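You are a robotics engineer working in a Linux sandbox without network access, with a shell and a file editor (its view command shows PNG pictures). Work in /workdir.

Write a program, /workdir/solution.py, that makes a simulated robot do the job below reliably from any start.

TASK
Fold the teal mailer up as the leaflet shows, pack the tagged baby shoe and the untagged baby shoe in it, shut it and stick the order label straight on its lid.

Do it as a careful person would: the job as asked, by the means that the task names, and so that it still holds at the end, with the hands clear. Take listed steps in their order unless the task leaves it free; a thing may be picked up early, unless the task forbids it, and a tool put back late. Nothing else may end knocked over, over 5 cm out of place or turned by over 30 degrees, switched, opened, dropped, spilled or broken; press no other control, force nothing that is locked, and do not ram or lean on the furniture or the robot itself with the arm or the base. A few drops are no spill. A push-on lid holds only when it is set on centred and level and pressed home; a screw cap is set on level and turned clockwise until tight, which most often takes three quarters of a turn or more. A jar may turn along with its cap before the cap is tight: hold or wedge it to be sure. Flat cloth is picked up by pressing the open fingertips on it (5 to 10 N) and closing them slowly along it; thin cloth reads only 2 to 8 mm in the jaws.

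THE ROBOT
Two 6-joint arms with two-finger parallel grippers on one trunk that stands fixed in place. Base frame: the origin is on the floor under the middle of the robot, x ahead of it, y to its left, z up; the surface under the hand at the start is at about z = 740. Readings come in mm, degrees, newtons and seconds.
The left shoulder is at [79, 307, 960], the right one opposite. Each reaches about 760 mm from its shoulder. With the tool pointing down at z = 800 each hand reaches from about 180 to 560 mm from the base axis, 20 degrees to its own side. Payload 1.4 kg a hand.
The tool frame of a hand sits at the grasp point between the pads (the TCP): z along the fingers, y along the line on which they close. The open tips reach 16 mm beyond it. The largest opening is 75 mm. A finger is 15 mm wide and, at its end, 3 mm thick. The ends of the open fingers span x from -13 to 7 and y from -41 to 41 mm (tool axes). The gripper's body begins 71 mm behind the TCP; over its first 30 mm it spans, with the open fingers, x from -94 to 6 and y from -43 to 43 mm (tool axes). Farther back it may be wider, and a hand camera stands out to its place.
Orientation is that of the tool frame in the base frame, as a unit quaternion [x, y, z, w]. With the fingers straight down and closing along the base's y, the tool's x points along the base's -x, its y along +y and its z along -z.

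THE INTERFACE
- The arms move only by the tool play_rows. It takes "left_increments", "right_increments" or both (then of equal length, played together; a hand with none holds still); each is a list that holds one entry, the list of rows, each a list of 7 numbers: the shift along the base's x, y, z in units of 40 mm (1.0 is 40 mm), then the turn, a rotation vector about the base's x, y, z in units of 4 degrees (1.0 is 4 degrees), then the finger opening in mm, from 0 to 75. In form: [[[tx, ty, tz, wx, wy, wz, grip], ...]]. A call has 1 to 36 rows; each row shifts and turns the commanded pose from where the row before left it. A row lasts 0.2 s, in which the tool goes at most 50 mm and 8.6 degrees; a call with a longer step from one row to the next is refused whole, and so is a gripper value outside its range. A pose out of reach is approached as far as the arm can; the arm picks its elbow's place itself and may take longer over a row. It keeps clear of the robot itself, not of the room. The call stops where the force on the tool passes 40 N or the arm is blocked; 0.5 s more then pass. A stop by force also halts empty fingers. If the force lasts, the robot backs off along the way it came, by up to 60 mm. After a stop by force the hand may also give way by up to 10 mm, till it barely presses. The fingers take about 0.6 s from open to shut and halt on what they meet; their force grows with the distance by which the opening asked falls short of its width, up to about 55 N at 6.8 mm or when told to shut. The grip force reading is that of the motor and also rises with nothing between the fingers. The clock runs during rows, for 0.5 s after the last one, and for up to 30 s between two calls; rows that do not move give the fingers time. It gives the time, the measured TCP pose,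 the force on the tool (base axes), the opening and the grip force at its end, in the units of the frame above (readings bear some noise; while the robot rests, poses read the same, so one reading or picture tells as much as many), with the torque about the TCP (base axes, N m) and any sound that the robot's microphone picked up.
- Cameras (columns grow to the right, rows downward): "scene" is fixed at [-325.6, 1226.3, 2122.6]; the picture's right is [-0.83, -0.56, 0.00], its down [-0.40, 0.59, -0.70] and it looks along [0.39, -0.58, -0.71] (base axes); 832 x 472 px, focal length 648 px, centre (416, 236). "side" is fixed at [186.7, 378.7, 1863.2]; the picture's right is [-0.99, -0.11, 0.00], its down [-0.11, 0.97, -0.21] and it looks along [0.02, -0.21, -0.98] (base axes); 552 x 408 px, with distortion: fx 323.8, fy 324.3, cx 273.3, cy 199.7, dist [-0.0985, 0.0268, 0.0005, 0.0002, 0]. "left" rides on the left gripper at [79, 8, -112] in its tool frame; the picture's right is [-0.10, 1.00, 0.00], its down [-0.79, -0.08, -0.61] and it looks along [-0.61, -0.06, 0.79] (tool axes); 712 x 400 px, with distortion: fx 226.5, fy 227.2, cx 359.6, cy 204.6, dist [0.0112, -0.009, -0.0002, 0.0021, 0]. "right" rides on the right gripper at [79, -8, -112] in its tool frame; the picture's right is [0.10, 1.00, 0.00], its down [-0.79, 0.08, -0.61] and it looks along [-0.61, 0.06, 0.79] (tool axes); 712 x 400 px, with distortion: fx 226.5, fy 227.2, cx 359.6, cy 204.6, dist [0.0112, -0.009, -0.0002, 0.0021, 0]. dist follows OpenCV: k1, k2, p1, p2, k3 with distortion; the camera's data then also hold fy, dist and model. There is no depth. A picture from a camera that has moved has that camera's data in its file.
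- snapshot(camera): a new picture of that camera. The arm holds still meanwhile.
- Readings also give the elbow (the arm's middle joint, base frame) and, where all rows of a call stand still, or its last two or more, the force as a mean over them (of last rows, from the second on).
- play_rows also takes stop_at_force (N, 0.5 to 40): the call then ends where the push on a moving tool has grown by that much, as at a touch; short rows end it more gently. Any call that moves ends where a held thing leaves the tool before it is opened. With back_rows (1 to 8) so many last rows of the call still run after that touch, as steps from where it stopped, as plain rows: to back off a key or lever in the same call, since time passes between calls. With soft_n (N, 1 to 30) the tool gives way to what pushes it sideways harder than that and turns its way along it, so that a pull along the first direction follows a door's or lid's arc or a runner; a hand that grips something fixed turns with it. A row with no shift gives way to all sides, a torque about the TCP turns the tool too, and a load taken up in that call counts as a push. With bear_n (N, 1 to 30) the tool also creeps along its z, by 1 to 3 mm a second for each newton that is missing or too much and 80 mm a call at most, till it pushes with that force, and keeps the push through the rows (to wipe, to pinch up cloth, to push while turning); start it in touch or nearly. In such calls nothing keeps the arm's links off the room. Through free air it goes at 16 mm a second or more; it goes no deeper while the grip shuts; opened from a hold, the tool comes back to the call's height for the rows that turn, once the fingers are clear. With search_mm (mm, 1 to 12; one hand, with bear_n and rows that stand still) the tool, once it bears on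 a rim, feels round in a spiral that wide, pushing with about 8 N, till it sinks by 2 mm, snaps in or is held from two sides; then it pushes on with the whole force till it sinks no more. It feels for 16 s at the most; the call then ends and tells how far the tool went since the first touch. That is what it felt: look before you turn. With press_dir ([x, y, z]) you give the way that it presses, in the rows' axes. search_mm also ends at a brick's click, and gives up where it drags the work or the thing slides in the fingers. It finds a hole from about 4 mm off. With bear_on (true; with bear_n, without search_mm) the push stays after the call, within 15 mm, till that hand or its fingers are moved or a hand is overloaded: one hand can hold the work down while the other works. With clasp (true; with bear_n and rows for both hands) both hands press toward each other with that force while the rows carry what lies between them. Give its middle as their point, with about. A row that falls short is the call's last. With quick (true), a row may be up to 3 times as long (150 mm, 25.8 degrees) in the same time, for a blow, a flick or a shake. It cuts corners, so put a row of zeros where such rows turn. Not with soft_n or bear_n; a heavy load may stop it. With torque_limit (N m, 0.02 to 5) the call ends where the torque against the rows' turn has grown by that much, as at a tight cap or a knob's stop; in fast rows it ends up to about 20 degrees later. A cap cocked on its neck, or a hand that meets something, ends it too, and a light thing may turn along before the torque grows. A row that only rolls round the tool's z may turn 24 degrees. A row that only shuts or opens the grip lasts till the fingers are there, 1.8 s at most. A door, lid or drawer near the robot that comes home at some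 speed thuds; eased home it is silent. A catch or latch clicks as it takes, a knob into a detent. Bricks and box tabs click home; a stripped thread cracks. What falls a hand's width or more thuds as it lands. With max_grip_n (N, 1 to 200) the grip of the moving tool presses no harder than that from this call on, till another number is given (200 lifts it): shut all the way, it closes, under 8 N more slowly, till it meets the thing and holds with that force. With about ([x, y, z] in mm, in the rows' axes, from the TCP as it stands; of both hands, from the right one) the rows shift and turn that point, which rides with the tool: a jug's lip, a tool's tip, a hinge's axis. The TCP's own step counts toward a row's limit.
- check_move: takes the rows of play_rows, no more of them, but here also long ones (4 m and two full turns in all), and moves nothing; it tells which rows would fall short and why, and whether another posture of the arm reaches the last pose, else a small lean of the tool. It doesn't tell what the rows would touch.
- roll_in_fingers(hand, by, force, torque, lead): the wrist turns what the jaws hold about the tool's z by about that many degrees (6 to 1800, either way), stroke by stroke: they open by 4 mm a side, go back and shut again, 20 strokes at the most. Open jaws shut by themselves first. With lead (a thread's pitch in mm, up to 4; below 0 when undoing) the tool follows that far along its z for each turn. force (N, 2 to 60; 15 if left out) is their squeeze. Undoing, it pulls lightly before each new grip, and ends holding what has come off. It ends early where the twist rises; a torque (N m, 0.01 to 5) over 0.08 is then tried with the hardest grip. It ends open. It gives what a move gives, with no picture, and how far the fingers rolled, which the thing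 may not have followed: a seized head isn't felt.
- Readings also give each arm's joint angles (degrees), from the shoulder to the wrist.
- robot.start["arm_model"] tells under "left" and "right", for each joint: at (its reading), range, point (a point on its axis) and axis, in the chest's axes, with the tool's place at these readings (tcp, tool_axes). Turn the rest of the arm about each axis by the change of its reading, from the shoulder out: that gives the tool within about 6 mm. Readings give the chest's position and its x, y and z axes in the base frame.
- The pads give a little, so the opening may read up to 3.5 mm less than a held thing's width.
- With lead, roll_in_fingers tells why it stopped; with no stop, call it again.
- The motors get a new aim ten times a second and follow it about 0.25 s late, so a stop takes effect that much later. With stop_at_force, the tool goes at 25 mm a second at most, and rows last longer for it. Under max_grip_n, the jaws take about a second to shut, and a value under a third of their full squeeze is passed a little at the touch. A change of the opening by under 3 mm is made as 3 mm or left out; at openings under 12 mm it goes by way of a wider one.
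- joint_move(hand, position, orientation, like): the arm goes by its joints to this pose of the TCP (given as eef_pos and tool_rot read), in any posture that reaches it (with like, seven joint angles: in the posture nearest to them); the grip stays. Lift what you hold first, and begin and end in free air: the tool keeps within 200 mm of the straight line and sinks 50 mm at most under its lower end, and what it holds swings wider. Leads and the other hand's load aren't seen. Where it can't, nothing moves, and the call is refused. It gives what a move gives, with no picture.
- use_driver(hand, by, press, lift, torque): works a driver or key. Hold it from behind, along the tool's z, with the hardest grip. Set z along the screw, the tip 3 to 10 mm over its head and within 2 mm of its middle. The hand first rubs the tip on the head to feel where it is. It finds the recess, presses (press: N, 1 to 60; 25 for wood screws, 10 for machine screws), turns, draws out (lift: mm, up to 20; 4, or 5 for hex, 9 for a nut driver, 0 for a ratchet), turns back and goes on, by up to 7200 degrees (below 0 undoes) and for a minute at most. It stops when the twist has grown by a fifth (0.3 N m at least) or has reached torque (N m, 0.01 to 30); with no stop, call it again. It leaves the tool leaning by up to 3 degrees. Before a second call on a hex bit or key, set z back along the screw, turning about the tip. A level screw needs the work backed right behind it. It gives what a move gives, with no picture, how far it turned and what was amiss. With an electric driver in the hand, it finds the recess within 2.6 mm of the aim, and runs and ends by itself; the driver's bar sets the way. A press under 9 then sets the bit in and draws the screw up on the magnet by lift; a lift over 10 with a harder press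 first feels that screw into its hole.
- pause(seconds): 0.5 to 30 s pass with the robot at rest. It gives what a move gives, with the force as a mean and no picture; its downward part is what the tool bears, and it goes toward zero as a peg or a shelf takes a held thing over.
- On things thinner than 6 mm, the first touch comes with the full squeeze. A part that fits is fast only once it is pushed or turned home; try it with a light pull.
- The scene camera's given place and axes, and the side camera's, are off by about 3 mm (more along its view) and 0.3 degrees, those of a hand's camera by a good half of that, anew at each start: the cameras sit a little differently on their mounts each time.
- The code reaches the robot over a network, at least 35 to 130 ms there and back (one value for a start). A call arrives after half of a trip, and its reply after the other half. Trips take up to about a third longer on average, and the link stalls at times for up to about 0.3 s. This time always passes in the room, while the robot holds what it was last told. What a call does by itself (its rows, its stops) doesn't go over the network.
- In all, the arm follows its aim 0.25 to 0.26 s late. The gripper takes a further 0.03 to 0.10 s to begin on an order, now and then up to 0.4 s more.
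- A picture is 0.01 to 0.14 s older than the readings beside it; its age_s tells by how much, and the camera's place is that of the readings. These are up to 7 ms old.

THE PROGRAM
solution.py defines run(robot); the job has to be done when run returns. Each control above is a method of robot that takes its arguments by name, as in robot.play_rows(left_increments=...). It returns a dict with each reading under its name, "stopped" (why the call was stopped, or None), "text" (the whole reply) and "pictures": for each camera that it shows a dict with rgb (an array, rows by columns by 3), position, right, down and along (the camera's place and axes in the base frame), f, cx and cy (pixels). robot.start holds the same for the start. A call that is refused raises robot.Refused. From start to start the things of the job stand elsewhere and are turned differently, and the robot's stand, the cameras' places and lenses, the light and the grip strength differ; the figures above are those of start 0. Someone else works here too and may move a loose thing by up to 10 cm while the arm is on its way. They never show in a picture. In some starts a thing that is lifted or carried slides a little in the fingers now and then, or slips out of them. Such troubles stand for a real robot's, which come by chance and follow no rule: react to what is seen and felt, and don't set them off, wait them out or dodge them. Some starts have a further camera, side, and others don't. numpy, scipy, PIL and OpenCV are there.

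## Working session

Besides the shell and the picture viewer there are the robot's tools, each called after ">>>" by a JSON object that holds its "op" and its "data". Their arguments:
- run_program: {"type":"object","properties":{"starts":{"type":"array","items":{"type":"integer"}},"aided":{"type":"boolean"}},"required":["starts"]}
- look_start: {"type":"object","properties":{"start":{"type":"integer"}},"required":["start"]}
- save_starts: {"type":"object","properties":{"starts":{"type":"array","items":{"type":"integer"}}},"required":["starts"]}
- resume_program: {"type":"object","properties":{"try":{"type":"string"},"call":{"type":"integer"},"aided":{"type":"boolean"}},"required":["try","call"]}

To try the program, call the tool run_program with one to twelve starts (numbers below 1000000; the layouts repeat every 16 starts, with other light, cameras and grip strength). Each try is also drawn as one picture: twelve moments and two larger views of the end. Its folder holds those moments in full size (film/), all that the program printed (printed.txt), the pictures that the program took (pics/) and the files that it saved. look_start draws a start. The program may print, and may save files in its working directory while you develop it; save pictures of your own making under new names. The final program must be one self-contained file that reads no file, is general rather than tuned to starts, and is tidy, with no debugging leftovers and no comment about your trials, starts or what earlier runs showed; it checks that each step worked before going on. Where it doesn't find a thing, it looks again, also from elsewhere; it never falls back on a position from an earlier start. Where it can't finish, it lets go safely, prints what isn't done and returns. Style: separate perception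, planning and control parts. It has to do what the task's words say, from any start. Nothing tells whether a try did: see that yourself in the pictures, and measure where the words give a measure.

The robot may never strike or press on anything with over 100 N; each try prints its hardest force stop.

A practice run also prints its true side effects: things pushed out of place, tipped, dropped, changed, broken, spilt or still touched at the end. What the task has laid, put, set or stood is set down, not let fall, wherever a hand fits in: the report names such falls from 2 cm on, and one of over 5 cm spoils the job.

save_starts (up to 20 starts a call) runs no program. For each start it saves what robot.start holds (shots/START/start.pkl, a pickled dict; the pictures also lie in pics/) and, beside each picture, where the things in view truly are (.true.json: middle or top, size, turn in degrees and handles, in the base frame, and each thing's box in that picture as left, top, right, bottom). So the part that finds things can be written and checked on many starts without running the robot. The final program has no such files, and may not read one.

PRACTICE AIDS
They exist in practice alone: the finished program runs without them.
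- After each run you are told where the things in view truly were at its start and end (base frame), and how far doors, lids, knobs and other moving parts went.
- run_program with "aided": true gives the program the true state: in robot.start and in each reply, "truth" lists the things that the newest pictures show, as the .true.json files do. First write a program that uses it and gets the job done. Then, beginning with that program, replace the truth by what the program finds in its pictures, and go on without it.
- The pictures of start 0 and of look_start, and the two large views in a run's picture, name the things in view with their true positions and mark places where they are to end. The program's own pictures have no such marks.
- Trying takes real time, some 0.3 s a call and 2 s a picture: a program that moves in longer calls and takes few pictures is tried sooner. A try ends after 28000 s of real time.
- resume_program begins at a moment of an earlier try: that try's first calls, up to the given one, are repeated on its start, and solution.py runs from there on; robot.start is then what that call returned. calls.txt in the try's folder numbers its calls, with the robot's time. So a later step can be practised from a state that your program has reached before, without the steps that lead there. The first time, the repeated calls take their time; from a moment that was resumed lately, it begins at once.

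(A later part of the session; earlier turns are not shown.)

```bash
cd /workdir && cat src/c_perception.py
```

```text
# =============================================================================
# Perception: pictures and colours
# =============================================================================

TEAL = np.array([75.0, 150.0, 157.0], np.float32)
_CORNERS = np.vstack([np.eye(3), -np.eye(3), unit(list(itertools.product((-1, 1), repeat=3)))])


class Picture:
    """A picture with its camera's lens and pose, and what is known of its pixels."""

    def __init__(self, camera, data, stances):
        self.camera, self.stances = camera, stances
        self.rgb = np.asarray(data["rgb"])
        self.height, self.width = self.rgb.shape[:2]
        self.focal = np.array([data["f"], data.get("fy", data["f"])], float)
        self.centre = np.array([data["cx"], data["cy"]], float)
        self.distortion = np.array(data.get("dist", np.zeros(5)), float)
        axes = np.array([data["right"], data["down"], data["along"]], float).T
        self.pose = pose(Rotation.from_matrix(axes).as_matrix(), data["position"])
        self.gain = np.ones(3, np.float32)
        self.hidden = np.zeros(self.rgb.shape[:2], bool)

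    def project(self, points, camera=None):
        """Pixels of points; those behind the camera or far off its axis come out far outside."""
        local = apply(invert(self.pose if camera is None else camera), points)
        depth = np.maximum(local[..., 2], 1e-3)
        x, y = local[..., 0] / depth, local[..., 1] / depth
        k1, k2, p1, p2, k3 = self.distortion
        r2 = np.minimum(x * x + y * y, 3.6)
        radial = 1 + r2 * (k1 + r2 * (k2 + r2 * k3))
        xc, yc = np.clip(x, -2, 2), np.clip(y, -2, 2)
        u = x * radial + 2 * p1 * xc * yc + p2 * (r2 + 2 * xc * xc)
        v = y * radial + p1 * (r2 + 2 * yc * yc) + 2 * p2 * xc * yc
        return np.clip(np.stack([u, v], -1) * self.focal + self.centre, -2e4, 2e4)

    def inside(self, pixels, border=4):
        return ((pixels >= border) & (pixels <= np.array([self.width, self.height]) - 1 - border)).all(-1)

    def shows(self, pixels):
        """Which pixels lie in the picture and off the robot's arms."""
        u, v = np.moveaxis(np.clip(pixels, 0, (self.width - 1, self.height - 1)).round().astype(int), -1, 0)
        return self.inside(pixels) & ~self.hidden[v, u]

    def silhouette(self, polygons, shrink=1):
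        """Mask of flat polygons in space, cut off just before the camera."""
        mask = np.zeros((self.height // shrink, self.width // shrink), np.uint8)
        points = np.vstack(polygons)
        cuts = np.cumsum([len(polygon) for polygon in polygons[:-1]], dtype=int)
        depths = np.split((points - self.pose[:3, 3]) @ self.pose[:3, 2] - 15, cuts)
        for polygon, pixels, depth in zip(polygons, np.split(self.project(points), cuts), depths):
            if depth.max() <= 0:
                continue
            if depth.min() < 0:
                after, beyond = np.roll(polygon, -1, axis=0), np.roll(depth, -1)
                crossing = polygon + (after - polygon) * (depth / (depth - beyond + 1e-9))[:, None]
                pixels = self.project(np.stack([polygon, crossing], 1)[np.c_[depth >= 0, depth * beyond < 0]])
            cv2.fillPoly(mask, [(((pixels + 0.5) / shrink - 0.5) * 8).round().astype(np.int32)], 1, shift=3)
        return mask

    def hide_arms(self, models):
        mask = np.zeros(self.hidden.shape, np.uint8)
        for hand, (posture, opening) in self.stances.items():
            spheres = arm_spheres(hand, models[hand].true_joints(posture[0]), opening)
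            parts = [spheres[:23], spheres[23:46], spheres[PALM], spheres[58:61]]
            if hand != self.camera:
                parts += [spheres[STALK], spheres[66:69], spheres[69:74], spheres[74:]]
            for part in parts:
                points = (part[:, None, :3] + (part[:, None, 3:] + 2) * _CORNERS).reshape(-1, 3)
                points = points[(points - self.pose[:3, 3]) @ self.pose[:3, 2] > 15]
                if len(points):
                    cv2.fillConvexPoly(mask, cv2.convexHull(self.project(points).astype(np.int32)), 1)
        self.hidden = mask > 0

    def colours(self):
        """Brightness, and how much redder and bluer than green each pixel is."""
        rgb = cv2.GaussianBlur(self.rgb.astype(np.float32), (0, 0), 0.6) * self.gain
        light = rgb.mean(2)
        return light, (rgb[..., 0] - rgb[..., 1]) / (light + 8), (rgb[..., 2] - rgb[..., 1]) / (light + 8)


def white_balance(picture):
    """Gains that give the mailer its known colour, or None if the picture shows too little of it."""
    rgb = picture.rgb.astype(np.float32)
    teal = (np.minimum(rgb[..., 1], rgb[..., 2]) > 1.55 * rgb[..., 0]) & (rgb[..., 1] > 50)
    teal = cv2.erode(teal.astype(np.uint8), np.ones((7, 7), np.uint8)) > 0
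    return TEAL / np.median(rgb[teal], axis=0) if teal.sum() > 300 else None


def ramp(values, none, full):
    return np.clip((values - none) / (full - none), 0, 1)


def is_teal(light, red, blue):
    return ramp(red, -0.2, -0.35)


def is_wood(light, red, blue):
    return ramp(blue, -0.09, -0.16) * ramp(blue, -0.6, -0.45) * ramp(red, -0.02, 0.04)


def is_white(light, red, blue):
    return ramp(light, 85, 125) * ramp(np.hypot(red, blue), 0.19, 0.12)


def is_pink(light, red, blue):
    return ramp(red, 0.08, 0.2) * ramp(blue, -0.08, 0.0) * ramp(light, 30, 50)


def mailer_evidence(*colours):
    return 1.3 * is_teal(*colours) - 0.7 * is_wood(*colours) - 0.3


def shoe_evidence(*colours):
    return 0.6 + 0.4 * is_pink(*colours) - 1.6 * np.maximum(is_wood(*colours), is_teal(*colours))


def feeder_evidence(light, red, blue):
    return is_white(light, red, blue) - ramp(light, 115, 90) * ramp(blue, -0.05, 0.05) * ramp(red, -0.3, -0.2)


def sample(image, pixels):
    """Bilinear values of an image on a two-dimensional array of pixels."""
    pixels = pixels.astype(np.float32)
    return cv2.remap(image, pixels[..., 0], pixels[..., 1], cv2.INTER_LINEAR, borderMode=cv2.BORDER_REPLICATE)


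# =============================================================================
# Perception: finding shapes on a plane
# =============================================================================

TABLE_AREA = (100.0, 900.0, -700.0, 800.0)


class Chart:
    """Evidence from several pictures, mapped on a part of a frame's xy plane; nought where nothing is seen."""

    def __init__(self, pictures, evidence, frame, area, cell):
        self.frame, self.cell, self.origin = frame, cell, np.array(area[::2], float)
        self.xy = np.stack(np.meshgrid(np.arange(*area[:2], cell), np.arange(*area[2:], cell)), -1)
        points = apply(frame, np.dstack([self.xy, 0 * self.xy[..., 0]]))
        total, weights = np.zeros((2, *self.xy.shape[:2]), np.float32)
        for picture in pictures:
            pixels = picture.project(points)
            sight = picture.pose[:3, 3] - points
            sharpness = picture.focal[0] * np.abs(sight @ frame[:3, 2]) / (sight**2).sum(-1)
            weight = picture.shows(pixels) * sharpness
            total += weight * sample(evidence(*picture.colours()), pixels)
            weights += weight
        self.values, self.seen = total / (weights + 1e-3), weights > 0

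    def match(self, parts, yaws, allowed=None):
        """Best place of a pattern of (polygon, weight) parts, later ones on top: its frame and its score up to 1."""
        reach = int(max(np.linalg.norm(polygon, axis=1).max() for polygon, _ in parts) / self.cell) + 1
        best = (-np.inf, None)
        for yaw in yaws:
            kernel = np.zeros((2 * reach + 1,) * 2, np.float32)
            for polygon, weight in parts:
                corners = polygon @ spin(Z * yaw)[:2, :2].T / self.cell + reach
                cv2.fillPoly(kernel, [(corners * 8).round().astype(np.int32)], weight, shift=3)
            scores = cv2.filter2D(self.values, -1, kernel / np.abs(kernel).sum(), borderType=cv2.BORDER_CONSTANT)
            if allowed is not None:
                scores[~allowed] = -1
            at = np.unravel_index(scores.argmax(), scores.shape)
            if scores[at] > best[0]:
                best = (scores[at], self.frame @ shift(*self.xy[at]) @ turn(Z, yaw))
        return best[1], best[0]

    def within(self, polygon):
        mask = np.zeros(self.values.shape, np.uint8)
        cv2.fillPoly(mask, [((polygon - self.origin) / self.cell).round().astype(np.int32)], 1)
        return mask > 0


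def find_blank(pictures):
    chart = Chart(pictures, mailer_evidence, planar(0, 0, 0), TABLE_AREA, 8.0)
    frame, score = chart.match([(BLANK_OUTLINE, 1)], range(0, 360, 5))
    return frame if score > 0.3 else None


def find_table(pictures):
    """The table's outline, and how far ahead the leaflet's foot stands."""
    wood, white = (Chart(pictures, kind, planar(0, 0, 0), TABLE_AREA, 4.0) for kind in (is_wood, is_white))
    bare = cv2.morphologyEx((wood.values > 0.5).astype(np.uint8), cv2.MORPH_OPEN, np.ones((7, 7), np.uint8))
    contours = sorted(cv2.findContours(bare, cv2.RETR_EXTERNAL, cv2.CHAIN_APPROX_SIMPLE)[0], key=cv2.contourArea)
    if not contours:
        raise Failed("the table is not in sight")
    large = [c for c in contours if cv2.contourArea(c) > 0.15 * cv2.contourArea(contours[-1])]
    outline = (cv2.convexHull(np.vstack(large))[:, 0] * wood.cell + wood.origin).astype(np.float32)
    board = cv2.erode((white.values > 0.5).astype(np.uint8), np.ones((25, 3), np.uint8)) > 0
    board &= white.within(outline) & (white.xy[..., 0] > outline[:, 0].min() + 380)
    return outline, (white.xy[board][:, 0].min() if board.any() else outline[:, 0].max()) - 10.0


SHOE_PATTERN = [(rectangle(-68, 68, -33, 33), -0.6), (rectangle(-52, 52, -19, 19), 1)]


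def find_shoes(pictures, outline, count, cell=4.0, area=TABLE_AREA):
    """Frames of up to so many shoes within an outline, x along each."""
    plane = shift(z=TABLE_Z + SHOE_HEIGHT / 2)
    chart, pink = (Chart(pictures, kind, plane, area, cell) for kind in (shoe_evidence, is_pink))
    allowed = chart.within(outline) & (cv2.blur(pink.values, (int(70 / cell),) * 2) > 0.025)
    shoes = []
    while len(shoes) < count and allowed.any():
        frame, score = chart.match(SHOE_PATTERN, np.arange(0, 180, 1.5 * cell), allowed)
        if score < 0.3:
            break
        shoes.append(shift(z=-SHOE_HEIGHT / 2) @ frame)
        allowed &= ~chart.within(apply(frame, raised(rectangle(-90, 90, -34, 34)))[:, :2])
    return shoes


LABEL_SHAPE = rectangle(-LABEL_WIDTH / 2, LABEL_WIDTH / 2, -LABEL_LENGTH / 2, LABEL_LENGTH / 2)
LABEL_PATTERN = [(LABEL_SHAPE + 4 * np.sign(LABEL_SHAPE), -1), (LABEL_SHAPE, 1),
                 (LABEL_SHAPE - 4 * np.sign(LABEL_SHAPE), 0)]


def find_feeder(pictures, outline):
    """Frame of the label on the feeder, or None."""
    chart = Chart(pictures, feeder_evidence, shift(z=TABLE_Z + FEEDER_HEIGHT), TABLE_AREA, 4.0)
    frame, score = chart.match([(FEEDER_TOP, -1), (LABEL_SHAPE, 2)], range(0, 360, 5), chart.within(outline))
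    return frame if score > 0.45 else None


def find_label(pictures, guess, reach=20.0, turned=12):
    """Frame of the label near a guess and in its plane, or None."""
    area = np.array([-1, 1, -1, 1]) * (reach + 60)
    chart = Chart(pictures, lambda *colours: 2 * is_white(*colours) - 1, guess, area, 1.0)
    frame, score = chart.match(LABEL_PATTERN, range(-turned, turned + 1), np.abs(chart.xy).max(-1) <= reach)
    return frame if score > 0.4 else None


# =============================================================================
# Perception: fitting outlines
# =============================================================================

def outline_samples(polygon, spacing=4.0):
    """Points along a counter-clockwise polygon, with their outward normals."""
    points, normals = [], []
    for a, b in zip(polygon, np.roll(polygon, -1, axis=0)):
        length = np.linalg.norm(b - a)
        if length >= 6:
            along = (b - a) / length
            for distance in np.linspace(2.5, length - 2.5, max(1, int(length / spacing))):
                points.append([*(a + along * distance), 0])
                normals.append([along[1], -along[0], 0])
    return np.array(points), np.array(normals)


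def edge_normals(picture, camera, points, normals, tangents):
    """Pixels of edge points, and the unit image normals that point out of the shape."""
    pixels = picture.project(points, camera)
    along = picture.project(points + tangents, camera) - pixels
    across = np.c_[along[:, 1], -along[:, 0]] / (np.linalg.norm(along, axis=1, keepdims=True) + 1e-9)
    outward = ((picture.project(points + normals, camera) - pixels) * across).sum(1)
    return pixels, across * np.sign(outward)[:, None]


def tealness(picture):
    light, red, blue = picture.colours()
    return (blue / 2 - red) * (light + 8)


def find_edges(image, pixels, normals, span, contrast=10.0):
    """Searches along the normals for a fall from clearly positive to clearly negative values."""
    offsets = np.arange(-span - 3, span + 3.01, 0.5)
    profile = sample(image, pixels[:, None] + normals[:, None] * offsets[None, :, None])
    fall = (profile[:, 4:-8] - profile[:, 8:-4]) * ((profile[:, :-12] > contrast) & (profile[:, 12:] < -contrast))
    best = np.clip(fall.argmax(1), 1, fall.shape[1] - 2)
    before, peak, after = (fall[np.arange(len(best)), best + k] for k in (-1, 0, 1))
    found = (peak > 0.7 * contrast) & (before > 0) & (after > 0)
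    fraction = np.clip(0.5 * (before - after) / (before - 2 * peak + after - 1e-6), -1, 1)
    return pixels + normals * (offsets[best + 6] + 0.5 * fraction)[:, None], found


def robust_steps(residuals, start, scale, damping, rounds=4):
    """Gauss-Newton with Cauchy weights and a pull toward nought; gives the solution and its residuals."""
    x = np.array(start, float)
    for _ in range(rounds):
        r = residuals(x)
        jacobian = np.array([(residuals(x + 1e-3 * e) - r) / 1e-3 for e in np.eye(len(x))]).T
        weight = 1 / (1 + (r / scale) ** 2)
        x = x - np.linalg.solve(jacobian.T @ (jacobian * weight[:, None]) + np.diag(damping),
                                jacobian.T @ (weight * r) + damping * x)
    return x, residuals(x)


def fit_blank(picture, blank, spans=(25, 16, 10, 6, 4, 3, 3)):
    """Pose of the camera over the flat blank and the outline points that it sees, or None."""
    image, camera = tealness(picture), invert(blank) @ picture.pose
    points, normals = outline_samples(BLANK_OUTLINE)
    tangents = np.cross(Z, normals)
    for span in spans:
        points[:, 2] = np.where(((camera[:3, 3] - points) * normals).sum(1) > 0, CARD / 2, CARD)
        pixels, across = edge_normals(picture, camera, points, normals, tangents)
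        edges, found = find_edges(image, pixels, across, span)
        found &= picture.shows(edges)
        if found.sum() < 40:
            return None

        def moved(x):
            return pose(spin(x[:3]) @ camera[:3, :3], camera[:3, 3] + x[3:])

        step, errors = robust_steps(
            lambda x: ((picture.project(points[found], moved(x)) - edges[found]) * across[found]).sum(1),
            np.zeros(6), span / 5, np.array([0.03] * 3 + [0.003] * 3))
        camera = moved(step)
    good = np.abs(errors) < 1.0
    return (camera, points[found][good]) if good.sum() >= 60 and good.mean() > 0.75 else None


def view_of_blank(picture, blank):
    """The same, found afresh in the picture if the blank is not where it is expected."""
    view = fit_blank(picture, blank)
    if view is None:
        blank = find_blank([picture])
        view = None if blank is None else fit_blank(picture, blank)
    return view


FINGERTIPS = np.array([[5.5, -39.7, 16.0], [5.5, 39.7, 16.0]])


def fingertip_pixels(picture, mount):
    """Pixels of the two open fingertips in a hand camera's picture."""
    image = picture.rgb.max(2).astype(np.float32)
    tips = []
    for u, v in np.round(picture.project(FINGERTIPS, mount)).astype(int):
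        patch = cv2.resize(image[v - 14:v + 22, u - 18:u + 18], None, fx=4, fy=4, interpolation=cv2.INTER_CUBIC)
        level = (np.percentile(patch[-40:], 15) + np.median(patch[:24])) / 2
        labels = cv2.connectedComponents((patch < level).astype(np.uint8))[1]
        rows, columns = np.nonzero(labels == np.bincount(labels[-8:].ravel(), minlength=2)[1:].argmax() + 1)
        near = (rows >= rows.min(initial=999) + 6) & (rows < rows.min(initial=999) + 22)
        if len(rows) < 100 or not near.any():
            return None
        tips.append([u - 18.5 + (columns[near].mean() + 0.5) / 4, v - 14.5 + rows.min() / 4])
    return np.array(tips)


def calibrate_fingers(model, pictures):
    """Finds where the camera sits relative to the fingertips."""
    tips = [found for found in (fingertip_pixels(p, model.mount) for p in pictures) if found is not None]
    if tips:
        model.finger_shift = least_squares(
            lambda x: np.r_[(pictures[0].project(FINGERTIPS, shift(*x) @ model.mount)
                             - np.median(tips, axis=0)).ravel() / 0.3, x / 2.5], np.zeros(3)).x


def calibrate_arms(models, views, blank):
    """Fits both arm models and the blank's frame to views (picture, camera over the blank, points)."""
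    size = len(ArmModel.PRIOR)
    seen = [(picture, points[::len(points) // 16], camera) for picture, camera, points in views]
    seen = [(picture, points, picture.project(points, camera)) for picture, points, camera in seen]
    start = np.array([blank[0, 3], blank[1, 3], heading(blank)])

    def residuals(x):
        params = dict(zip(HANDS, x[3:].reshape(2, size)))
        frame = planar(*x[:3])
        errors = []
        for picture, points, pixels in seen:
            hand = picture.camera
            camera = models[hand].camera(picture.stances[hand][0], params[hand])
            errors.append((picture.project(apply(frame, points), camera) - pixels).ravel() * 4 / np.sqrt(len(points)))
        priors = [(params[hand] - ArmModel.PRIOR) / ArmModel.SPREAD for hand in HANDS]
        return np.concatenate(errors + priors + [(x[:3] - start) / (15, 15, 2)])

    fit = least_squares(residuals, np.concatenate([start] + [models[hand].params for hand in HANDS]),
                        loss="soft_l1", f_scale=1.5, max_nfev=10)
    for hand, params in zip(HANDS, fit.x[3:].reshape(2, size)):
        models[hand].params = params
    return planar(*fit.x[:3]), np.sqrt(2 * fit.cost / len(views)) / 4


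# =============================================================================
# Perception: following the mailer as it is folded
# =============================================================================

_RIMS = {name: outline_samples(panel[3][::-1] if cv2.contourArea(panel[3].astype(np.float32), True) < 0 else panel[3],
                               5.0) for name, panel in PANELS.items()}
RIM_PANEL = np.concatenate([np.full(len(points), index) for index, (points, _) in enumerate(_RIMS.values())])
RIM_POINTS, RIM_NORMALS = (np.vstack(part) for part in zip(*_RIMS.values()))


class MailerTracker:
    """Fits the mailer's model to pictures: first by the teal area, then by its outline."""

    def __init__(self, pictures):
        self.pictures = pictures
        self.shrinks = [3 if picture.camera in HANDS else 2 for picture in pictures]
        self.evidence = []
        for picture, k in zip(pictures, self.shrinks):
            values = (mailer_evidence(*picture.colours()) * ~picture.hidden).astype(np.float32)
            rows, columns = picture.height // k, picture.width // k
            self.evidence.append(cv2.resize(values[:rows * k, :columns * k], (columns, rows),
                                            interpolation=cv2.INTER_AREA))
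        self.total = sum(np.maximum(values, 0).sum() for values in self.evidence) + 1.0

    def score(self, mailer):
        """Teal that the model covers, less what it covers wrongly, as a share of all teal."""
        polygons = mailer.polygons()
        return sum(values[picture.silhouette(polygons, k) > 0].sum()
                   for picture, k, values in zip(self.pictures, self.shrinks, self.evidence)) / self.total

    def search_place(self, mailer, step):
        best = self.score(mailer)
        while step >= 2:
            moves = [m for s in (step, -step) for m in (shift(x=s), shift(y=s), turn(Z, s / 2.5))]
            trials = [mailer.moved_to(mailer.frame @ move) for move in moves]
            scores = [self.score(trial) for trial in trials]
            if max(scores) > best:
                best, mailer = max(scores), trials[int(np.argmax(scores))]
            else:
                step /= 2
        return mailer

    def search_fold(self, mailer, name, low, high, expected):
        angles = np.r_[np.arange(low, high + 0.1, 4.0), expected]
        scores = [self.score(mailer.with_folds({name: angle})) - 1e-3 * min(1.0, abs(angle - expected) / 30)
                  for angle in angles]
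        return mailer.with_folds({name: angles[np.argmax(scores)]})

    def outline(self, picture, image, mailer, span):
        """Rim points on the model's outline that have an edge near them, with that edge and its normal."""
        frames = np.array(list(mailer.panel_frames().values()))[RIM_PANEL]
        rotations, origins = frames[:, :3, :3], frames[:, :3, 3]
        local = RIM_POINTS + CARD * Z * (((picture.pose[:3, 3] - origins) * rotations[:, :, 2]).sum(1) > 0)[:, None]
        points, normals, tangents = (np.einsum("nij,nj->ni", rotations, v)
                                     for v in (local, RIM_NORMALS, np.cross(Z, RIM_NORMALS)))
        pixels, across = edge_normals(picture, None, points + origins, normals, tangents)
        covered = sample(picture.silhouette(mailer.polygons()), (pixels + 3.5 * across)[:, None])[:, 0] > 0
        edges, found = find_edges(image, pixels, across, span)
        found &= ~covered & picture.shows(edges)
        return RIM_PANEL[found], local[found], edges[found], across[found]

    def refine(self, mailer, spreads):
        """Also gives how many outline points agree with the fit."""
        images = [tealness(picture) for picture in self.pictures]
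        damping = 3.0 / np.array([4.0, 4.0, 2.0, *spreads.values()]) ** 2

        def model(x):
            folds = {name: mailer.folds[name] + change for name, change in zip(spreads, x[3:])}
            return Mailer(mailer.frame @ shift(*x[:2]) @ turn(Z, x[2]), mailer.folds | folds)

        def residuals(x):
            frames = np.array(list(model(x).panel_frames().values()))
            return np.concatenate([
                ((picture.project(np.einsum("nij,nj->ni", frames[panel, :3, :3], local) + frames[panel, :3, 3])
                  - edges) * across).sum(1) for picture, (panel, local, edges, across) in zip(self.pictures, seen)])

        x = np.zeros(len(damping))
        for span in (8, 5, 4):
            seen = [self.outline(picture, image, model(x), span) for picture, image in zip(self.pictures, images)]
            x, errors = robust_steps(residuals, x, span / 4, damping, rounds=2)
        return model(x), int((np.abs(errors) < 1.5).sum())

    def fit(self, mailer, doubtful, step=8.0):
        """The mailer as the pictures show it; doubtful gives the range of each fold that may be far off."""
        expected = mailer.folds
        mailer = self.search_place(mailer, step)
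        for _ in range(2 if doubtful else 0):
            for name, (low, high) in doubtful.items():
                mailer = self.search_fold(mailer, name, low, high, expected[name])
            mailer = self.search_place(mailer, 4.0)
        spreads = {name: 4.0 if name in doubtful else 1.5 for name, angle in mailer.folds.items()
                   if name in doubtful or abs(angle) > 3}
        return self.refine(mailer, spreads)

    def find_again(self, mailer):
        """Looks for a mailer that has been moved."""
        trials = [mailer.moved_to(shift(x, y) @ mailer.frame @ turn(Z, yaw))
                  for x, y, yaw in itertools.product(range(-120, 121, 40), range(-120, 121, 40), (-20, 0, 20))]
        trials.sort(key=self.score, reverse=True)
        return max((self.search_place(trial, 16.0) for trial in trials[:3]), key=self.score)
```

```bash
cd /workdir && sed -n 1,250p dev.py
```

```text
from lib import *
import pickle,time
np.set_printoptions(suppress=True,precision=1,linewidth=200)
def facing(z,x):
    z=unit(z);x=unit(np.asarray(x,float)-z*(z@x));return np.array([x,np.cross(z,x),z]).T
SHORT={'front wall':'F','back wall':'B','lid':'lid','tuck flap':'T'}
for s in('left','right'):
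    for k,v in (('front ear','fe'),('back ear','be'),('outer wall','o'),('wall top','t'),('inner wall','i'),('lid wing','w')): SHORT[s+' '+k]=s[0].upper()+v
class Counted:
    def __init__(s,robot,n=0): s._r=robot;s.n=n
    def __getattr__(s,k):
        v=getattr(s._r,k)
        if k in('start','Refused'): return v
        def f(**kw):
            s.n+=1
            return v(**kw)
        return f
def resume(robot,run,name):
    import glob
    d,n=pickle.load(open(glob.glob(f'/workdir/runs/{run}*')[0]+f'/ck_{name}.pkl','rb'))
    r=Dev.__new__(Dev);r.__dict__.update(d);r.robot=Counted(robot,n);r.pics=[];r.raw=[];r.lines=[];return r
class Dev(Rig):
    clicks=0
    def ck(s,name):
        pickle.dump(({k:v for k,v in s.__dict__.items() if k not in('robot','pics','raw','lines')},s.robot.n),open(f'ck_{name}.pkl','wb'));s.say('CHECKPOINT',name,s.robot.n)
    def __init__(s,robot,cal='/workdir/tmp/cal3.pkl'):
        super().__init__(Counted(robot));s.start_truth=robot.start.get('truth');s.pics=[];s.raw=[];s.lines=[]
        if cal:
            P,s.B=pickle.load(open(cal,'rb'))
            for h in HANDS: s[h].model.params,s[h].model.finger_shift=P[h]
    def say(s,*a):
        s.lines.append(' '.join(str(x) for x in a));open('log.txt','w').write('\n'.join(s.lines)+'\n')
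    def take(s,reply):
        extra=[f'{k}: {v}' for k,v in reply.items() if not k.startswith(('left_','right_','chest','text','clock','truth','pictures','stopped')) and 'joints allow' not in k and 'stops so far' not in k]
        if reply['stopped'] or extra: s.say('  !',reply['clock'],reply['stopped'],extra,reply['left_force'],reply['right_force'])
        s.clock=reply['clock']
        return super().take(reply)
    def at(s,R,tp,p): return s.B@place(R,np.asarray(tp,float),p)
    def way(s,R,tp,p,push=(0,0,0),w=None): return Way(s.at(R,tp,p),w,s.B[:3,:3]@np.array(push,float),tp)
    def rep(s,h,tp,tag=''):
        a=s[h];iB=invert(s.B)
        s.say(tag,h[0],'goal',apply(iB@a.goal,tp),'is',apply(iB@a.tool,tp),'F',iB[:3,:3]@a.force,'w',a.width,'lag',a.posture()[2]);s.raw.append((h,a.posture(),a.force,a.reading[h+'_torque']))
    def look(s,*cams,tag=''):
        T={}
        for c in cams:
            r=s.robot.snapshot(camera=c);p=Picture(r['pictures'][c])
            if c in HANDS:p.taken_by(s[c])
            s.pics.append((tag,c,p,r.get('truth'),{h:(s[h].tool,s[h].width) for h in HANDS}))
            for t in r.get('truth',[]): T[t['name']]=t
        s.T=T;m=T.get('teal mailer',{})
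        s.ang={SHORT[n[12:]]:t['now'] for n,t in T.items() if 'now' in t}
        s.say('LOOK',len(s.pics)-len(cams),tag,m.get('centre'),m.get('yaw'),'tilt',m.get('tilt'),{k:v for k,v in s.ang.items() if abs(v)>0.25})
    def resync(s):
        m=s.T['teal mailer'];c=np.array(m['centre'])
        if not hasattr(s,'B0'): s.B0=s.B.copy();t=[t for t in s.start_truth if t['name']=='teal mailer'][0];s.c0=np.array(t['centre']);s.y0=t['yaw']
        s.B=planar(*(s.B0[:3,3]+c-s.c0)[:2],heading(s.B0)+m['yaw']-s.y0)
    def done(s): s.ck('last');pickle.dump(s.pics,open('pics.pkl','wb'));pickle.dump(s.raw,open('raw.pkl','wb'))

LONG={'F':'front','B':'back','lid':'lid','T':'tuck'}
for s_ in HANDS:
    for k,v in (('front ear','fe'),('back ear','be'),('outer','o'),('top','t'),('inner','i'),('wing','w')): LONG[s_[0].upper()+v]=s_+' '+k
def folds(**kw): return {LONG[k]:v for k,v in kw.items()}
R0=np.array([[0,-1,0],[-1,0,0],[0,0,-1.]])
def att(inward=0,ahead=0,yaw=0):
    """right-side attitude in the mailer frame: pointing inward/ahead by these tilts, turned by yaw (ccw) first"""
    return spin([ahead,inward,0])@spin(Z*yaw)@R0
def mway(B,hand,R,tp,p,push=(0,0,0),w=None):
    s=-SIDE[hand];M=np.diag([s,1,1.]);N=np.diag([1,s,1.]);tp=N@tp
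    return Way(B@place(M@R@N,tp,M@p),w,B[:3,:3]@M@push,tp)
def panel_gaps(m,S):
    out={}
    for n,F in m.panel_frames().items():
        L=apply(invert(F),S[:,:3]);poly=PANELS[n][3].astype(np.float32)
        d=np.array([max(0,-cv2.pointPolygonTest(poly,(float(x),float(y)),True)) for x,y,_ in L])
        g=np.hypot(d,L[:,2]-CARD/2)-S[:,3];out[n]=(g.min(),g.argmin())
    return out
INV={v:k for k,v in LONG.items()}|{'base':'base'}
def audit(tag,ways,m=None,near=6):
    """ways: {hand: Way}"""
    S={};txt=tag
    for h,w in ways.items():
        q=inverse(h,w.tool);S[h]=arm_spheres(h,q,w.opening or 0);qq=q+joint_torque(h,q,w.point,w.push)/Arm.STIFFNESS
        txt+=f' | {h[0]} q{q.round().astype(int)} mg {joint_margin(q):.0f}/{joint_margin(qq):.0f} tab {(S[h][46:,2]-S[h][46:,3]).min()-740:.0f} xmin {(S[h][:-8,0]-S[h][:-8,3]).min():.0f}'
        if m: txt+=' '+' '.join(f'{INV[n]}:{g:.0f}#{i}' for n,(g,i) in panel_gaps(m,S[h]).items() if g<near)
    if len(S)==2: txt+=f' | hh {clearance(*S.values()):.0f}'
    print(txt)
def _W(s): return s.B@turn(Z,90*round(wrap(-90-heading(s.B))/90))
Dev.W=property(_W)
def _w(s,h,R,tp,p,push=(0,0,0),w=None): return mway(s.W,h,R,np.array(tp,float),np.array(p,float),np.array(push,float),w)
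def _now(s,h,tp): sg=-SIDE[h];return (apply(invert(s.W)@s[h].tool,np.array(tp)*(1,sg,1))*(sg,1,1)).round(1)
def _press(s,h,R,xy,f=18,z=CARD,tp=(0,0,16),w=0):
    s.go(h,s.w(h,R,tp,[*xy,z+25],w=w),speed=150);s.settle(h,within=2,tries=2)
    s.go(h,s.w(h,R,tp,[*xy,z+3]),s.w(h,R,tp,[*xy,z],[0,0,-1]),s.w(h,R,tp,[*xy,z],[0,0,-3]),s.w(h,R,tp,[*xy,z],[0,0,-6]),s.w(h,R,tp,[*xy,z],[0,0,-f]),speed=40)
Dev.w=_w;Dev.now=_now;Dev.press=_press
_take=Dev.take
def take(s,reply):
    n=len(s.lines);out=_take(s,reply)
    if len(s.lines)>n:
        s.warn=getattr(s,'warn',0)+1
        if s.warn>12: raise Failed('too many warnings')
    return out
Dev.take=take
VAR=[(-2,3.4,.8),(-4,2.8,.8),(-2,4,.8),(-6,3.4,.7)]
def _lift(s,h,R0_,tp,hinge,run,L,k,top,down=5,v=25,var=VAR,mid=30):
    """hinge: point on the crease abreast of the finger; run: flat direction; k: N m per degree"""
    hinge=np.array([*hinge,0.]);run=np.array([*run,0.]);e=hinge+L*run;ax=np.cross(run,Z);mid=mid*58/L
    for th,F,follow in var:
        R=spin(-th*ax)@R0_
        s.go(h,s.w(h,R,tp,e+9*run+22*Z,w=0),speed=150);s.go(h,s.w(h,R,tp,e+7*run+4*Z),speed=60)
        s.go(h,s.w(h,R,tp,e+7*run+1.5*Z),s.w(h,R,tp,e+7*run,-Z),s.w(h,R,tp,e+7*run,-2.5*Z),s.w(h,R,tp,e+7*run,-down*Z),speed=30);out=[s.now(h,tp)]
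        s.go(h,s.w(h,R,tp,e,-(F+down*.6)*run-down*Z),speed=20);out.append(s.now(h,tp));r0=np.clip((out[1]-hinge)@run+.7,L-4,L+4)
        def way(a):
            u=run*cosd(a)+Z*sind(a);t=Z*cosd(a)-run*sind(a)
            return s.w(h,spin(ax*follow*min(a,30))@R,tp,hinge+r0*u,k*min(a,.45*a+5.5)*1000/L*t-np.interp(a,[20,60,90],[F,2.2,.8])*u)
        s.go(h,way(0),*[way(a) for a in np.linspace(0,mid,4)[1:]],speed=v);p=s.now(h,tp)-hinge;r=np.hypot(p@run,p[2]);ok=r>r0-5
        s.say('lift',th,F,follow,*out,f'r {r:.1f} a {np.degrees(np.arctan2(p[2],p@run)):.1f}',ok)
        if ok:
            if top>mid: s.go(h,*[way(a) for a in np.linspace(mid,top,int((top-mid)*L/57.3/9)+2)[1:]],speed=40)
            return spin(ax*follow*min(top,30))@R
        s.go(h,s.w(h,R,tp,s.now(h,tp)+5*Z),s.w(h,R,tp,e+12*run+30*Z),speed=100)
    raise Failed('no lift')
Dev.lift=_lift
def mf(a,k): return k*min(a,.45*a+5.5)*1000
def arc(s,h,Rf,tp,x,sy,r,angles,inward=0,extra=1.):
    return [s.w(h,Rf(a) if callable(Rf) else Rf,tp,[x,sy*(62+r*cosd(a)),r*sind(a)],extra*mf(a,.003)/r*np.array([0,-sy*sind(a),cosd(a)])-inward*X) for a in angles]
Dev.arc=arc
def _off(s,h,up=60): s.go(h,Way(s[h].goal),Way(shift(0,0,up)@s[h].goal),speed=120)
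Dev.off=_off

def _slide(r,target,f=8):
    tp=np.array([0,0,16.]);B=r.B;mid=blend(B,target,.5);d=mid[:3,:3].T@Y
    P={h:np.array([0,20,CARD])+SIDE[h]*110*d for h in HANDS}
    R={h:spin(X*-SIDE[h]*20)@spin(Y*-10)@spin(Z*-SIDE[h]*20)@DOWN for h in HANDS}
    def W(h,t,up=0,k=0,drag=0):
        F=blend(B,target,t);v=unit(apply(blend(B,target,t+.01),P[h])-apply(F,P[h]))
        return Way(place(R[h],tp,apply(F,P[h])+up*Z),0,-k*Z+drag*k*v)
    r.move({h:[W(h,0,40)] for h in HANDS},speed=200)
    r.move({h:[W(h,0,4),*[W(h,0,0,k) for k in(1,3,f)]] for h in HANDS},speed=50)
    r.move({h:[W(h,t,0,f,.5) for t in np.linspace(0,1,9)]+[W(h,1,0,f),W(h,1),W(h,1,15),W(h,1,80)] for h in HANDS},speed=80)
    r.B=target;r.look('scene');r.resync()
Dev.slide=_slide
def pol(r,a,x0=62,y=0): return np.array([x0+r*cosd(a),y,r*sind(a)])
def tang(a): return np.array([-sind(a),0,cosd(a)])
def _see(s,h,use=False):
    s.look(h);p=s.pics[-1][2];f=fit_blank(p,invert(s.B)@p.pose)
    if f is None: s.say('see: none');return
    F=p.pose@invert(f[0]);D=invert(s.B)@F;tip=apply(invert(s.B)@s[h].tool,[0,0,16.]);tv=apply(invert(F)@s[h].tool,[0,0,16.])
    s.say('see',h,'tip model',tip,'vision',tv,'rot',spin_vector(D[:3,:3]),len(f[1]))
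Dev.see=_see
def _flap(r,h,Rf,hinge,run,L,k,last,F=5,tx=4,press=0):
    """two-stage fold with a near-vertical finger; Rf(a) attitude"""
    hinge=np.array([*hinge,0.]);run=np.array([*run,0.]);R=Rf(0);s=np.sign(R[:,1]@-run);tp=np.array([tx,3*s,16])
    u=lambda a:run*cosd(a)+Z*sind(a);t=lambda a:Z*cosd(a)-run*sind(a)
    R1=r.lift(h,R,tp,hinge[:2],run[:2],L,k,36,mid=26,var=[(-4,F,.6)]*3,down=4.5)
    r.go(h,r.w(h,R,tp,hinge+L*u(36)+15*run+5*Z),r.w(h,R,tp,hinge+(L+10)*run+8*Z),r.w(h,R,tp,hinge+(L+8)*run+3*Z),speed=80);r.look(h)
    c=tp+[0,2*s,-7];q=.72*L
    r.go(h,*[r.w(h,Rf(a),c,hinge+L*u(a),mf(a,k)/L*t(a)-F*u(a)) for a,F in((10,0),(10,4),(25,4),(40,3),(55,2),(70,1),(85,0))],speed=40);r.say(r.now(h,tp));r.look(h)
    A=np.linspace(100,last,4)
    r.go(h,*[r.w(h,Rf(a),tp,hinge+q*u(a),mf(a,k)/q*t(a)) for a in A],r.w(h,Rf(last),tp,hinge+q*u(last),(mf(last,k)/q+press)*t(last)),speed=50);r.say(r.now(h,tp));r.look(h)
    r.go(h,*[r.w(h,Rf(a),tp,hinge+q*u(a)) for q,a in((q,last-10),(q+4,120),(L+15,95))],speed=100);r.look(h,'scene')
Dev.flap=_flap
def link(a,b,c,d=36):
    u=lambda t:np.array([cosd(t),0,sind(t)])
    return np.array([62,0,.85])+58.1*u(a)+121.7*u(a+b)+d*u(a+b+c)
def link_force(a,b,c,rest=91):
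    x=np.array([a,b,c],float);J=np.array([(link(*(x+e*.01))-link(*x))/np.radians(.01) for e in np.eye(3)])
    M=np.array([mf(a,.003)+15,-mf(-b,.003)+12,3*(c-rest)])
    f=np.linalg.lstsq(np.c_[J[:,0],J[:,2],np.ones(3)],M,rcond=None)[0]
    return np.array([f[0],0,f[1]])
def wlink(a,b,s=92,d=33):
    u=lambda t:np.array([cosd(t),0,sind(t)])
    return np.array([62,0,.85])+58.1*u(a)+s*u(a+b)+d*u(a+b+90)
def earpose(sy,lean,e,r,h,tilt):
    """work frame; sy=-1 front. returns R, TCP"""
    up=np.array([0,sy*sind(lean),cosd(lean)]);inn=np.array([0,-sy*cosd(lean),sind(lean)])
    d=X*cosd(e)+inn*sind(e);p=np.array([83.3,sy*62,.85])+up*h+d*r
    z=-up*cosd(tilt)-d*sind(tilt)
    return facing(z,d*sy),p
def _ear(r,h,sy,lean0,last=150):
    rad,hh,tilt,e0=((34,44,0,20),(48,46,30,0))[sy>0];lean=(12,8)[sy>0]
    def W(e,w=0,up=0,l=lean,dy=0):
        R,p=earpose(sy,l,e,rad,hh,tilt);return r.w(h,R,[0,0,0],p+up*Z+dy*Y,w=w)
    dy=sy*(40*sind(lean0)-40*sind(lean)+rad*sind(e0+8))*.6
    r.go(h,W(e0,50,60,dy=dy),speed=150);r.settle(h,within=2);r.go(h,W(e0,50,dy=dy),speed=80);r.go(h,W(e0,0),W(e0,0),W(e0,0),speed=40);r.say('w',r[h].width);r.look(h)
    r.go(h,*[W(e) for e in np.linspace(e0,last,8)[1:]],speed=100);r.say(r.now(h,[0,0,0]),earpose(sy,lean,last,rad,hh,tilt)[1]);r.look(h,'scene')
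    r.go(h,*[W(e) for e in np.linspace(last,78,4)[1:]],speed=100);r.go(h,W(78,36),W(78,36),W(78,36,50),speed=120);r.look(h,'scene')
Dev.ear=_ear
def U(t): return np.array([cosd(t),0,sind(t)])
def roll(o,t,r): return np.array([85.9,0,.85])+58*U(o)+4.7*U(o+t)+r*U(o+2*t)
def _side(r,h,y=-20,stop=9):
    tp=np.array([3,3,16.]);hinge=np.array([146.2,y,0]);R=att(0);Yv=y*Y
    r.quick(h,R,tp,hinge[:2],[1,0],59.3,.0012,50,F=5,v=80);r.look(h)
    r.go(h,r.w(h,R,tp,hinge+75*U(42)),r.w(h,R,tp,[218,y,25]),speed=80);r.go(h,r.w(h,R,[3,28,16],[216,y,12],w=50),r.w(h,R,[3,28,16],[214,y,3]),speed=80);r.look(h)
    if r.ang.get('Ri',0)+r.ang.get('Li',0)<3 and r.ang: return
    r.ck('set')
    r.go(h,*[r.w(h,att(tl),[3,30,9],roll(o,t,57)+Yv,mf(t,.002)/57*tang(o+2*t)-F*U(o+2*t)) for o,t,F,tl in((2,4,0,0),(2,4,3,0),(6,13,3,0),(14,21,2,0),(25,27,1,8),(34,31,0,20))],speed=40);r.say(r.now(h,[3,28,16]));r.look(h)
    def P(o,t,tl,w,q=42,f=None): return r.w(h,att(tl),[0,w/2+1.5,16],roll(o,t,q)+Yv,mf(t,.002)/q*tang(o+2*t) if f is None else f,w=w)
    r.go(h,P(44,36,32,50,46),P(54,43,38,50),P(63,51,36,48),speed=50);r.say(r.now(h,[0,25,16]),roll(63,51,42));r.look(h,'scene')
    r.go(h,P(73,58,25,42),P(85,66,10,35,f=-1.5*X-Z),speed=40);r.say(r.now(h,[0,19,16]),roll(85,66,42));r.look(h,'scene')
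    r.go(h,P(90,76,0,25,f=-2*X),speed=30);r.say(r.now(h,[0,14,16]),roll(90,76,42));r.look(h)
    C=lambda w,z,f=2:r.w(h,R,[0,0,16],[86.8-max(w,6.4)/2,y,z],-f*X,w=w)
    r.go(h,C(16,19),C(16,19),C(10,18),C(10,18),speed=30);r.look(h);r.go(h,C(0,18),C(0,18),C(0,18),speed=30);r.say('w',r[h].width,r.now(h,[0,0,16]));r.look(h)
    r.go(h,r.w(h,R,[0,0,16],[83.5,y,18],w=30),r.w(h,R,[0,0,16],[83.5,y,18]),r.w(h,R,[0,0,16],[83.5,y,90]),speed=100);r.look(h,'scene')
Dev.side=_side
def _quick(s,h,R0_,tp,hinge,run,L,k,top,F=4.5,th=-4,follow=.6,down=4.5,v=70):
    hinge=np.array([*hinge,0.]);run=np.array([*run,0.]);e=hinge+L*run;ax=np.cross(run,Z);R=spin(-th*ax)@R0_
    s.go(h,s.w(h,R,tp,e+9*run+22*Z,w=0),speed=150);s.go(h,s.w(h,R,tp,e+7*run+4*Z),speed=60)
    s.go(h,s.w(h,R,tp,e+7*run+1.5*Z),s.w(h,R,tp,e+7*run,-Z),s.w(h,R,tp,e+7*run,-2.5*Z),s.w(h,R,tp,e+7*run,-down*Z),speed=30);out=[s.now(h,tp)]
    s.go(h,s.w(h,R,tp,e,-(F+down*.6)*run-down*Z),speed=20);out.append(s.now(h,tp));r0=np.clip((out[1]-hinge)@run+.7,L-4,L+4)
    def way(a):
        u=run*cosd(a)+Z*sind(a);t=Z*cosd(a)-run*sind(a)
        return s.w(h,spin(ax*follow*min(a,30))@R,tp,hinge+r0*u,k*min(a,.45*a+5.5)*1000/L*t-np.interp(a,[30,60,90],[F,2.5,.8])*u)
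    s.go(h,way(0),*[way(a) for a in np.arange(10,top+1,10)],speed=v);p=s.now(h,tp)-hinge
    s.say('quick',*out,f'r {np.hypot(p@run,p[2]):.1f} a {np.degrees(np.arctan2(p[2],p@run)):.1f}')
Dev.quick=_quick
def _rollin(r,h,y=-20,o0=41,looks=True):
    Yv=y*Y
    def L(p,tl,w,f=(0,0,0)): return r.w(h,att(tl),[0,w/2+3,16],np.array(p)+Yv,f,w=w)
    def O(z,tl,w,f,x=86.8): return r.w(h,att(tl),[0,-max(w,6)/2,16],[x,y,z],f,w=w)
    if o0>30:
        r.go(h,L([195,0,130],55,48),L([185,0,62],55,48),speed=150);P=[L(roll(33,14,38),55,48)]
    else:
        r.go(h,L([222,0,60],52,0),L([215,0,14],55,0),speed=120);P=[L(roll(o,t,39),tl,w,f*tang(o+2*t)) for o,t,tl,w,f in((0,7,55,0,0),(10,12,55,20,0),(25,15,55,42,.2))]
    r.go(h,*P,*[L(roll(o,t,39),55,48,f*tang(o+2*t)) for o,t,f in((41,17,.3),(55,19,.5),(70,20,.7),(80,21,1),(90,21,1.2))],speed=50);r.say(r.now(h,[0,27,16]),roll(90,21,39));r.look(h)
    r.go(h,O(50,38,48,[-1.2,0,-1]),O(49,18,44,[-1.2,0,-2]),speed=40);r.look(h)
    r.go(h,O(43,4,39,[-1.2,0,-2.5]),O(31,0,29,[-1.2,0,-2.5]),speed=40);r.say(r.now(h,[0,-14.5,16]));r.look(h)
    r.go(h,O(22,0,14,[-1,0,-2]),speed=40);r.say(r.now(h,[0,-7,16]));r.look(h)
    C=O(20,0,0,[-1,0,0]);r.go(h,C,C,C,speed=30);r.say('w',r[h].width,r.now(h,[0,0,16]));r.look(h,'scene')
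Dev.rollin=_rollin
def _preset(r,h,y=-20):
    tp=np.array([3,3,16.]);hinge=np.array([146.2,y,0]);R=att(0);Yv=y*Y
    r.quick(h,R,tp,hinge[:2],[1,0],59.3,.0012,50,F=5,v=80);r.look(h)
    r.go(h,r.w(h,R,tp,hinge+75*U(42)),r.w(h,R,tp,[220,y,25]),r.w(h,R,tp,[216,y,10]),r.w(h,R,tp,[214,y,3]),speed=80);r.look(h)
    r.go(h,*[r.w(h,att(tl),[3,5,9],roll(o,t,57)+Yv,mf(t,.002)/57*tang(o+2*t)-F*U(o+2*t)) for o,t,F,tl in((2,4,0,0),(2,4,3,0),(6,13,3,0),(14,21,2,0),(25,27,1,8),(34,31,0,20))],speed=40);r.look(h)
    r.go(h,r.w(h,att(30),tp,[170,y,85]),speed=100)
Dev.preset=_preset
def _seat(r,h,y=-20):
    def O(z,w,f,x=86.8): return r.w(h,att(0),[0,-max(w,6)/2,16],[x,y,z],f,w=w)
    r.go(h,O(22,0,[-1,0,0]),O(22,0,[-1,0,0]),max_grip_n=4);r.go(h,O(20,0,[-1,0,-6]),O(18,0,[-1,0,-14]),speed=30);r.say(r[h].width,r[h].reading[h+'_finger_force'],r.now(h,[0,0,16]));r.look(h,'scene')
Dev.seat=_seat
def _edge(s,h,R,hinge,run,L,k,top,F=4.5,w=40,down=5,v=50,stops=()):
    """open-jaw edge lift; R leans so that the trailing finger is the lower"""
    hinge=np.array([*hinge,0.]);run=np.array([*run,0.]);e=hinge+L*run;tp=np.array([0,np.sign(R[:,1]@run)*w/2,16])
    u=lambda a:run*cosd(a)+Z*sind(a);t=lambda a:Z*cosd(a)-run*sind(a)
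    s.go(h,s.w(h,R,tp,e+9*run+20*Z,w=w),speed=150);s.go(h,s.w(h,R,tp,e+7*run+4*Z),speed=60)
    s.go(h,s.w(h,R,tp,e+7*run,-Z),s.w(h,R,tp,e+7*run,-2.5*Z),s.w(h,R,tp,e+7*run,-down*Z),speed=30);out=[s.now(h,tp)]
    s.go(h,s.w(h,R,tp,e,-(F+down*.6)*run-down*Z),s.w(h,R,tp,e,-F*run-Z),speed=20);out.append(s.now(h,tp));r0=np.clip((out[1]-hinge)@run,L-6,L+6)
    way=lambda a:s.w(h,R,tp,hinge+r0*u(a),mf(a,k)/L*t(a)-np.interp(a,[40,80],[F,.8*F])*u(a));a0=0
    for a1 in (*stops,top):
        s.go(h,*[way(a) for a in np.linspace(a0,a1,int((a1-a0)/8)+2)],speed=v);p=s.now(h,tp)-hinge;a0=a1
```

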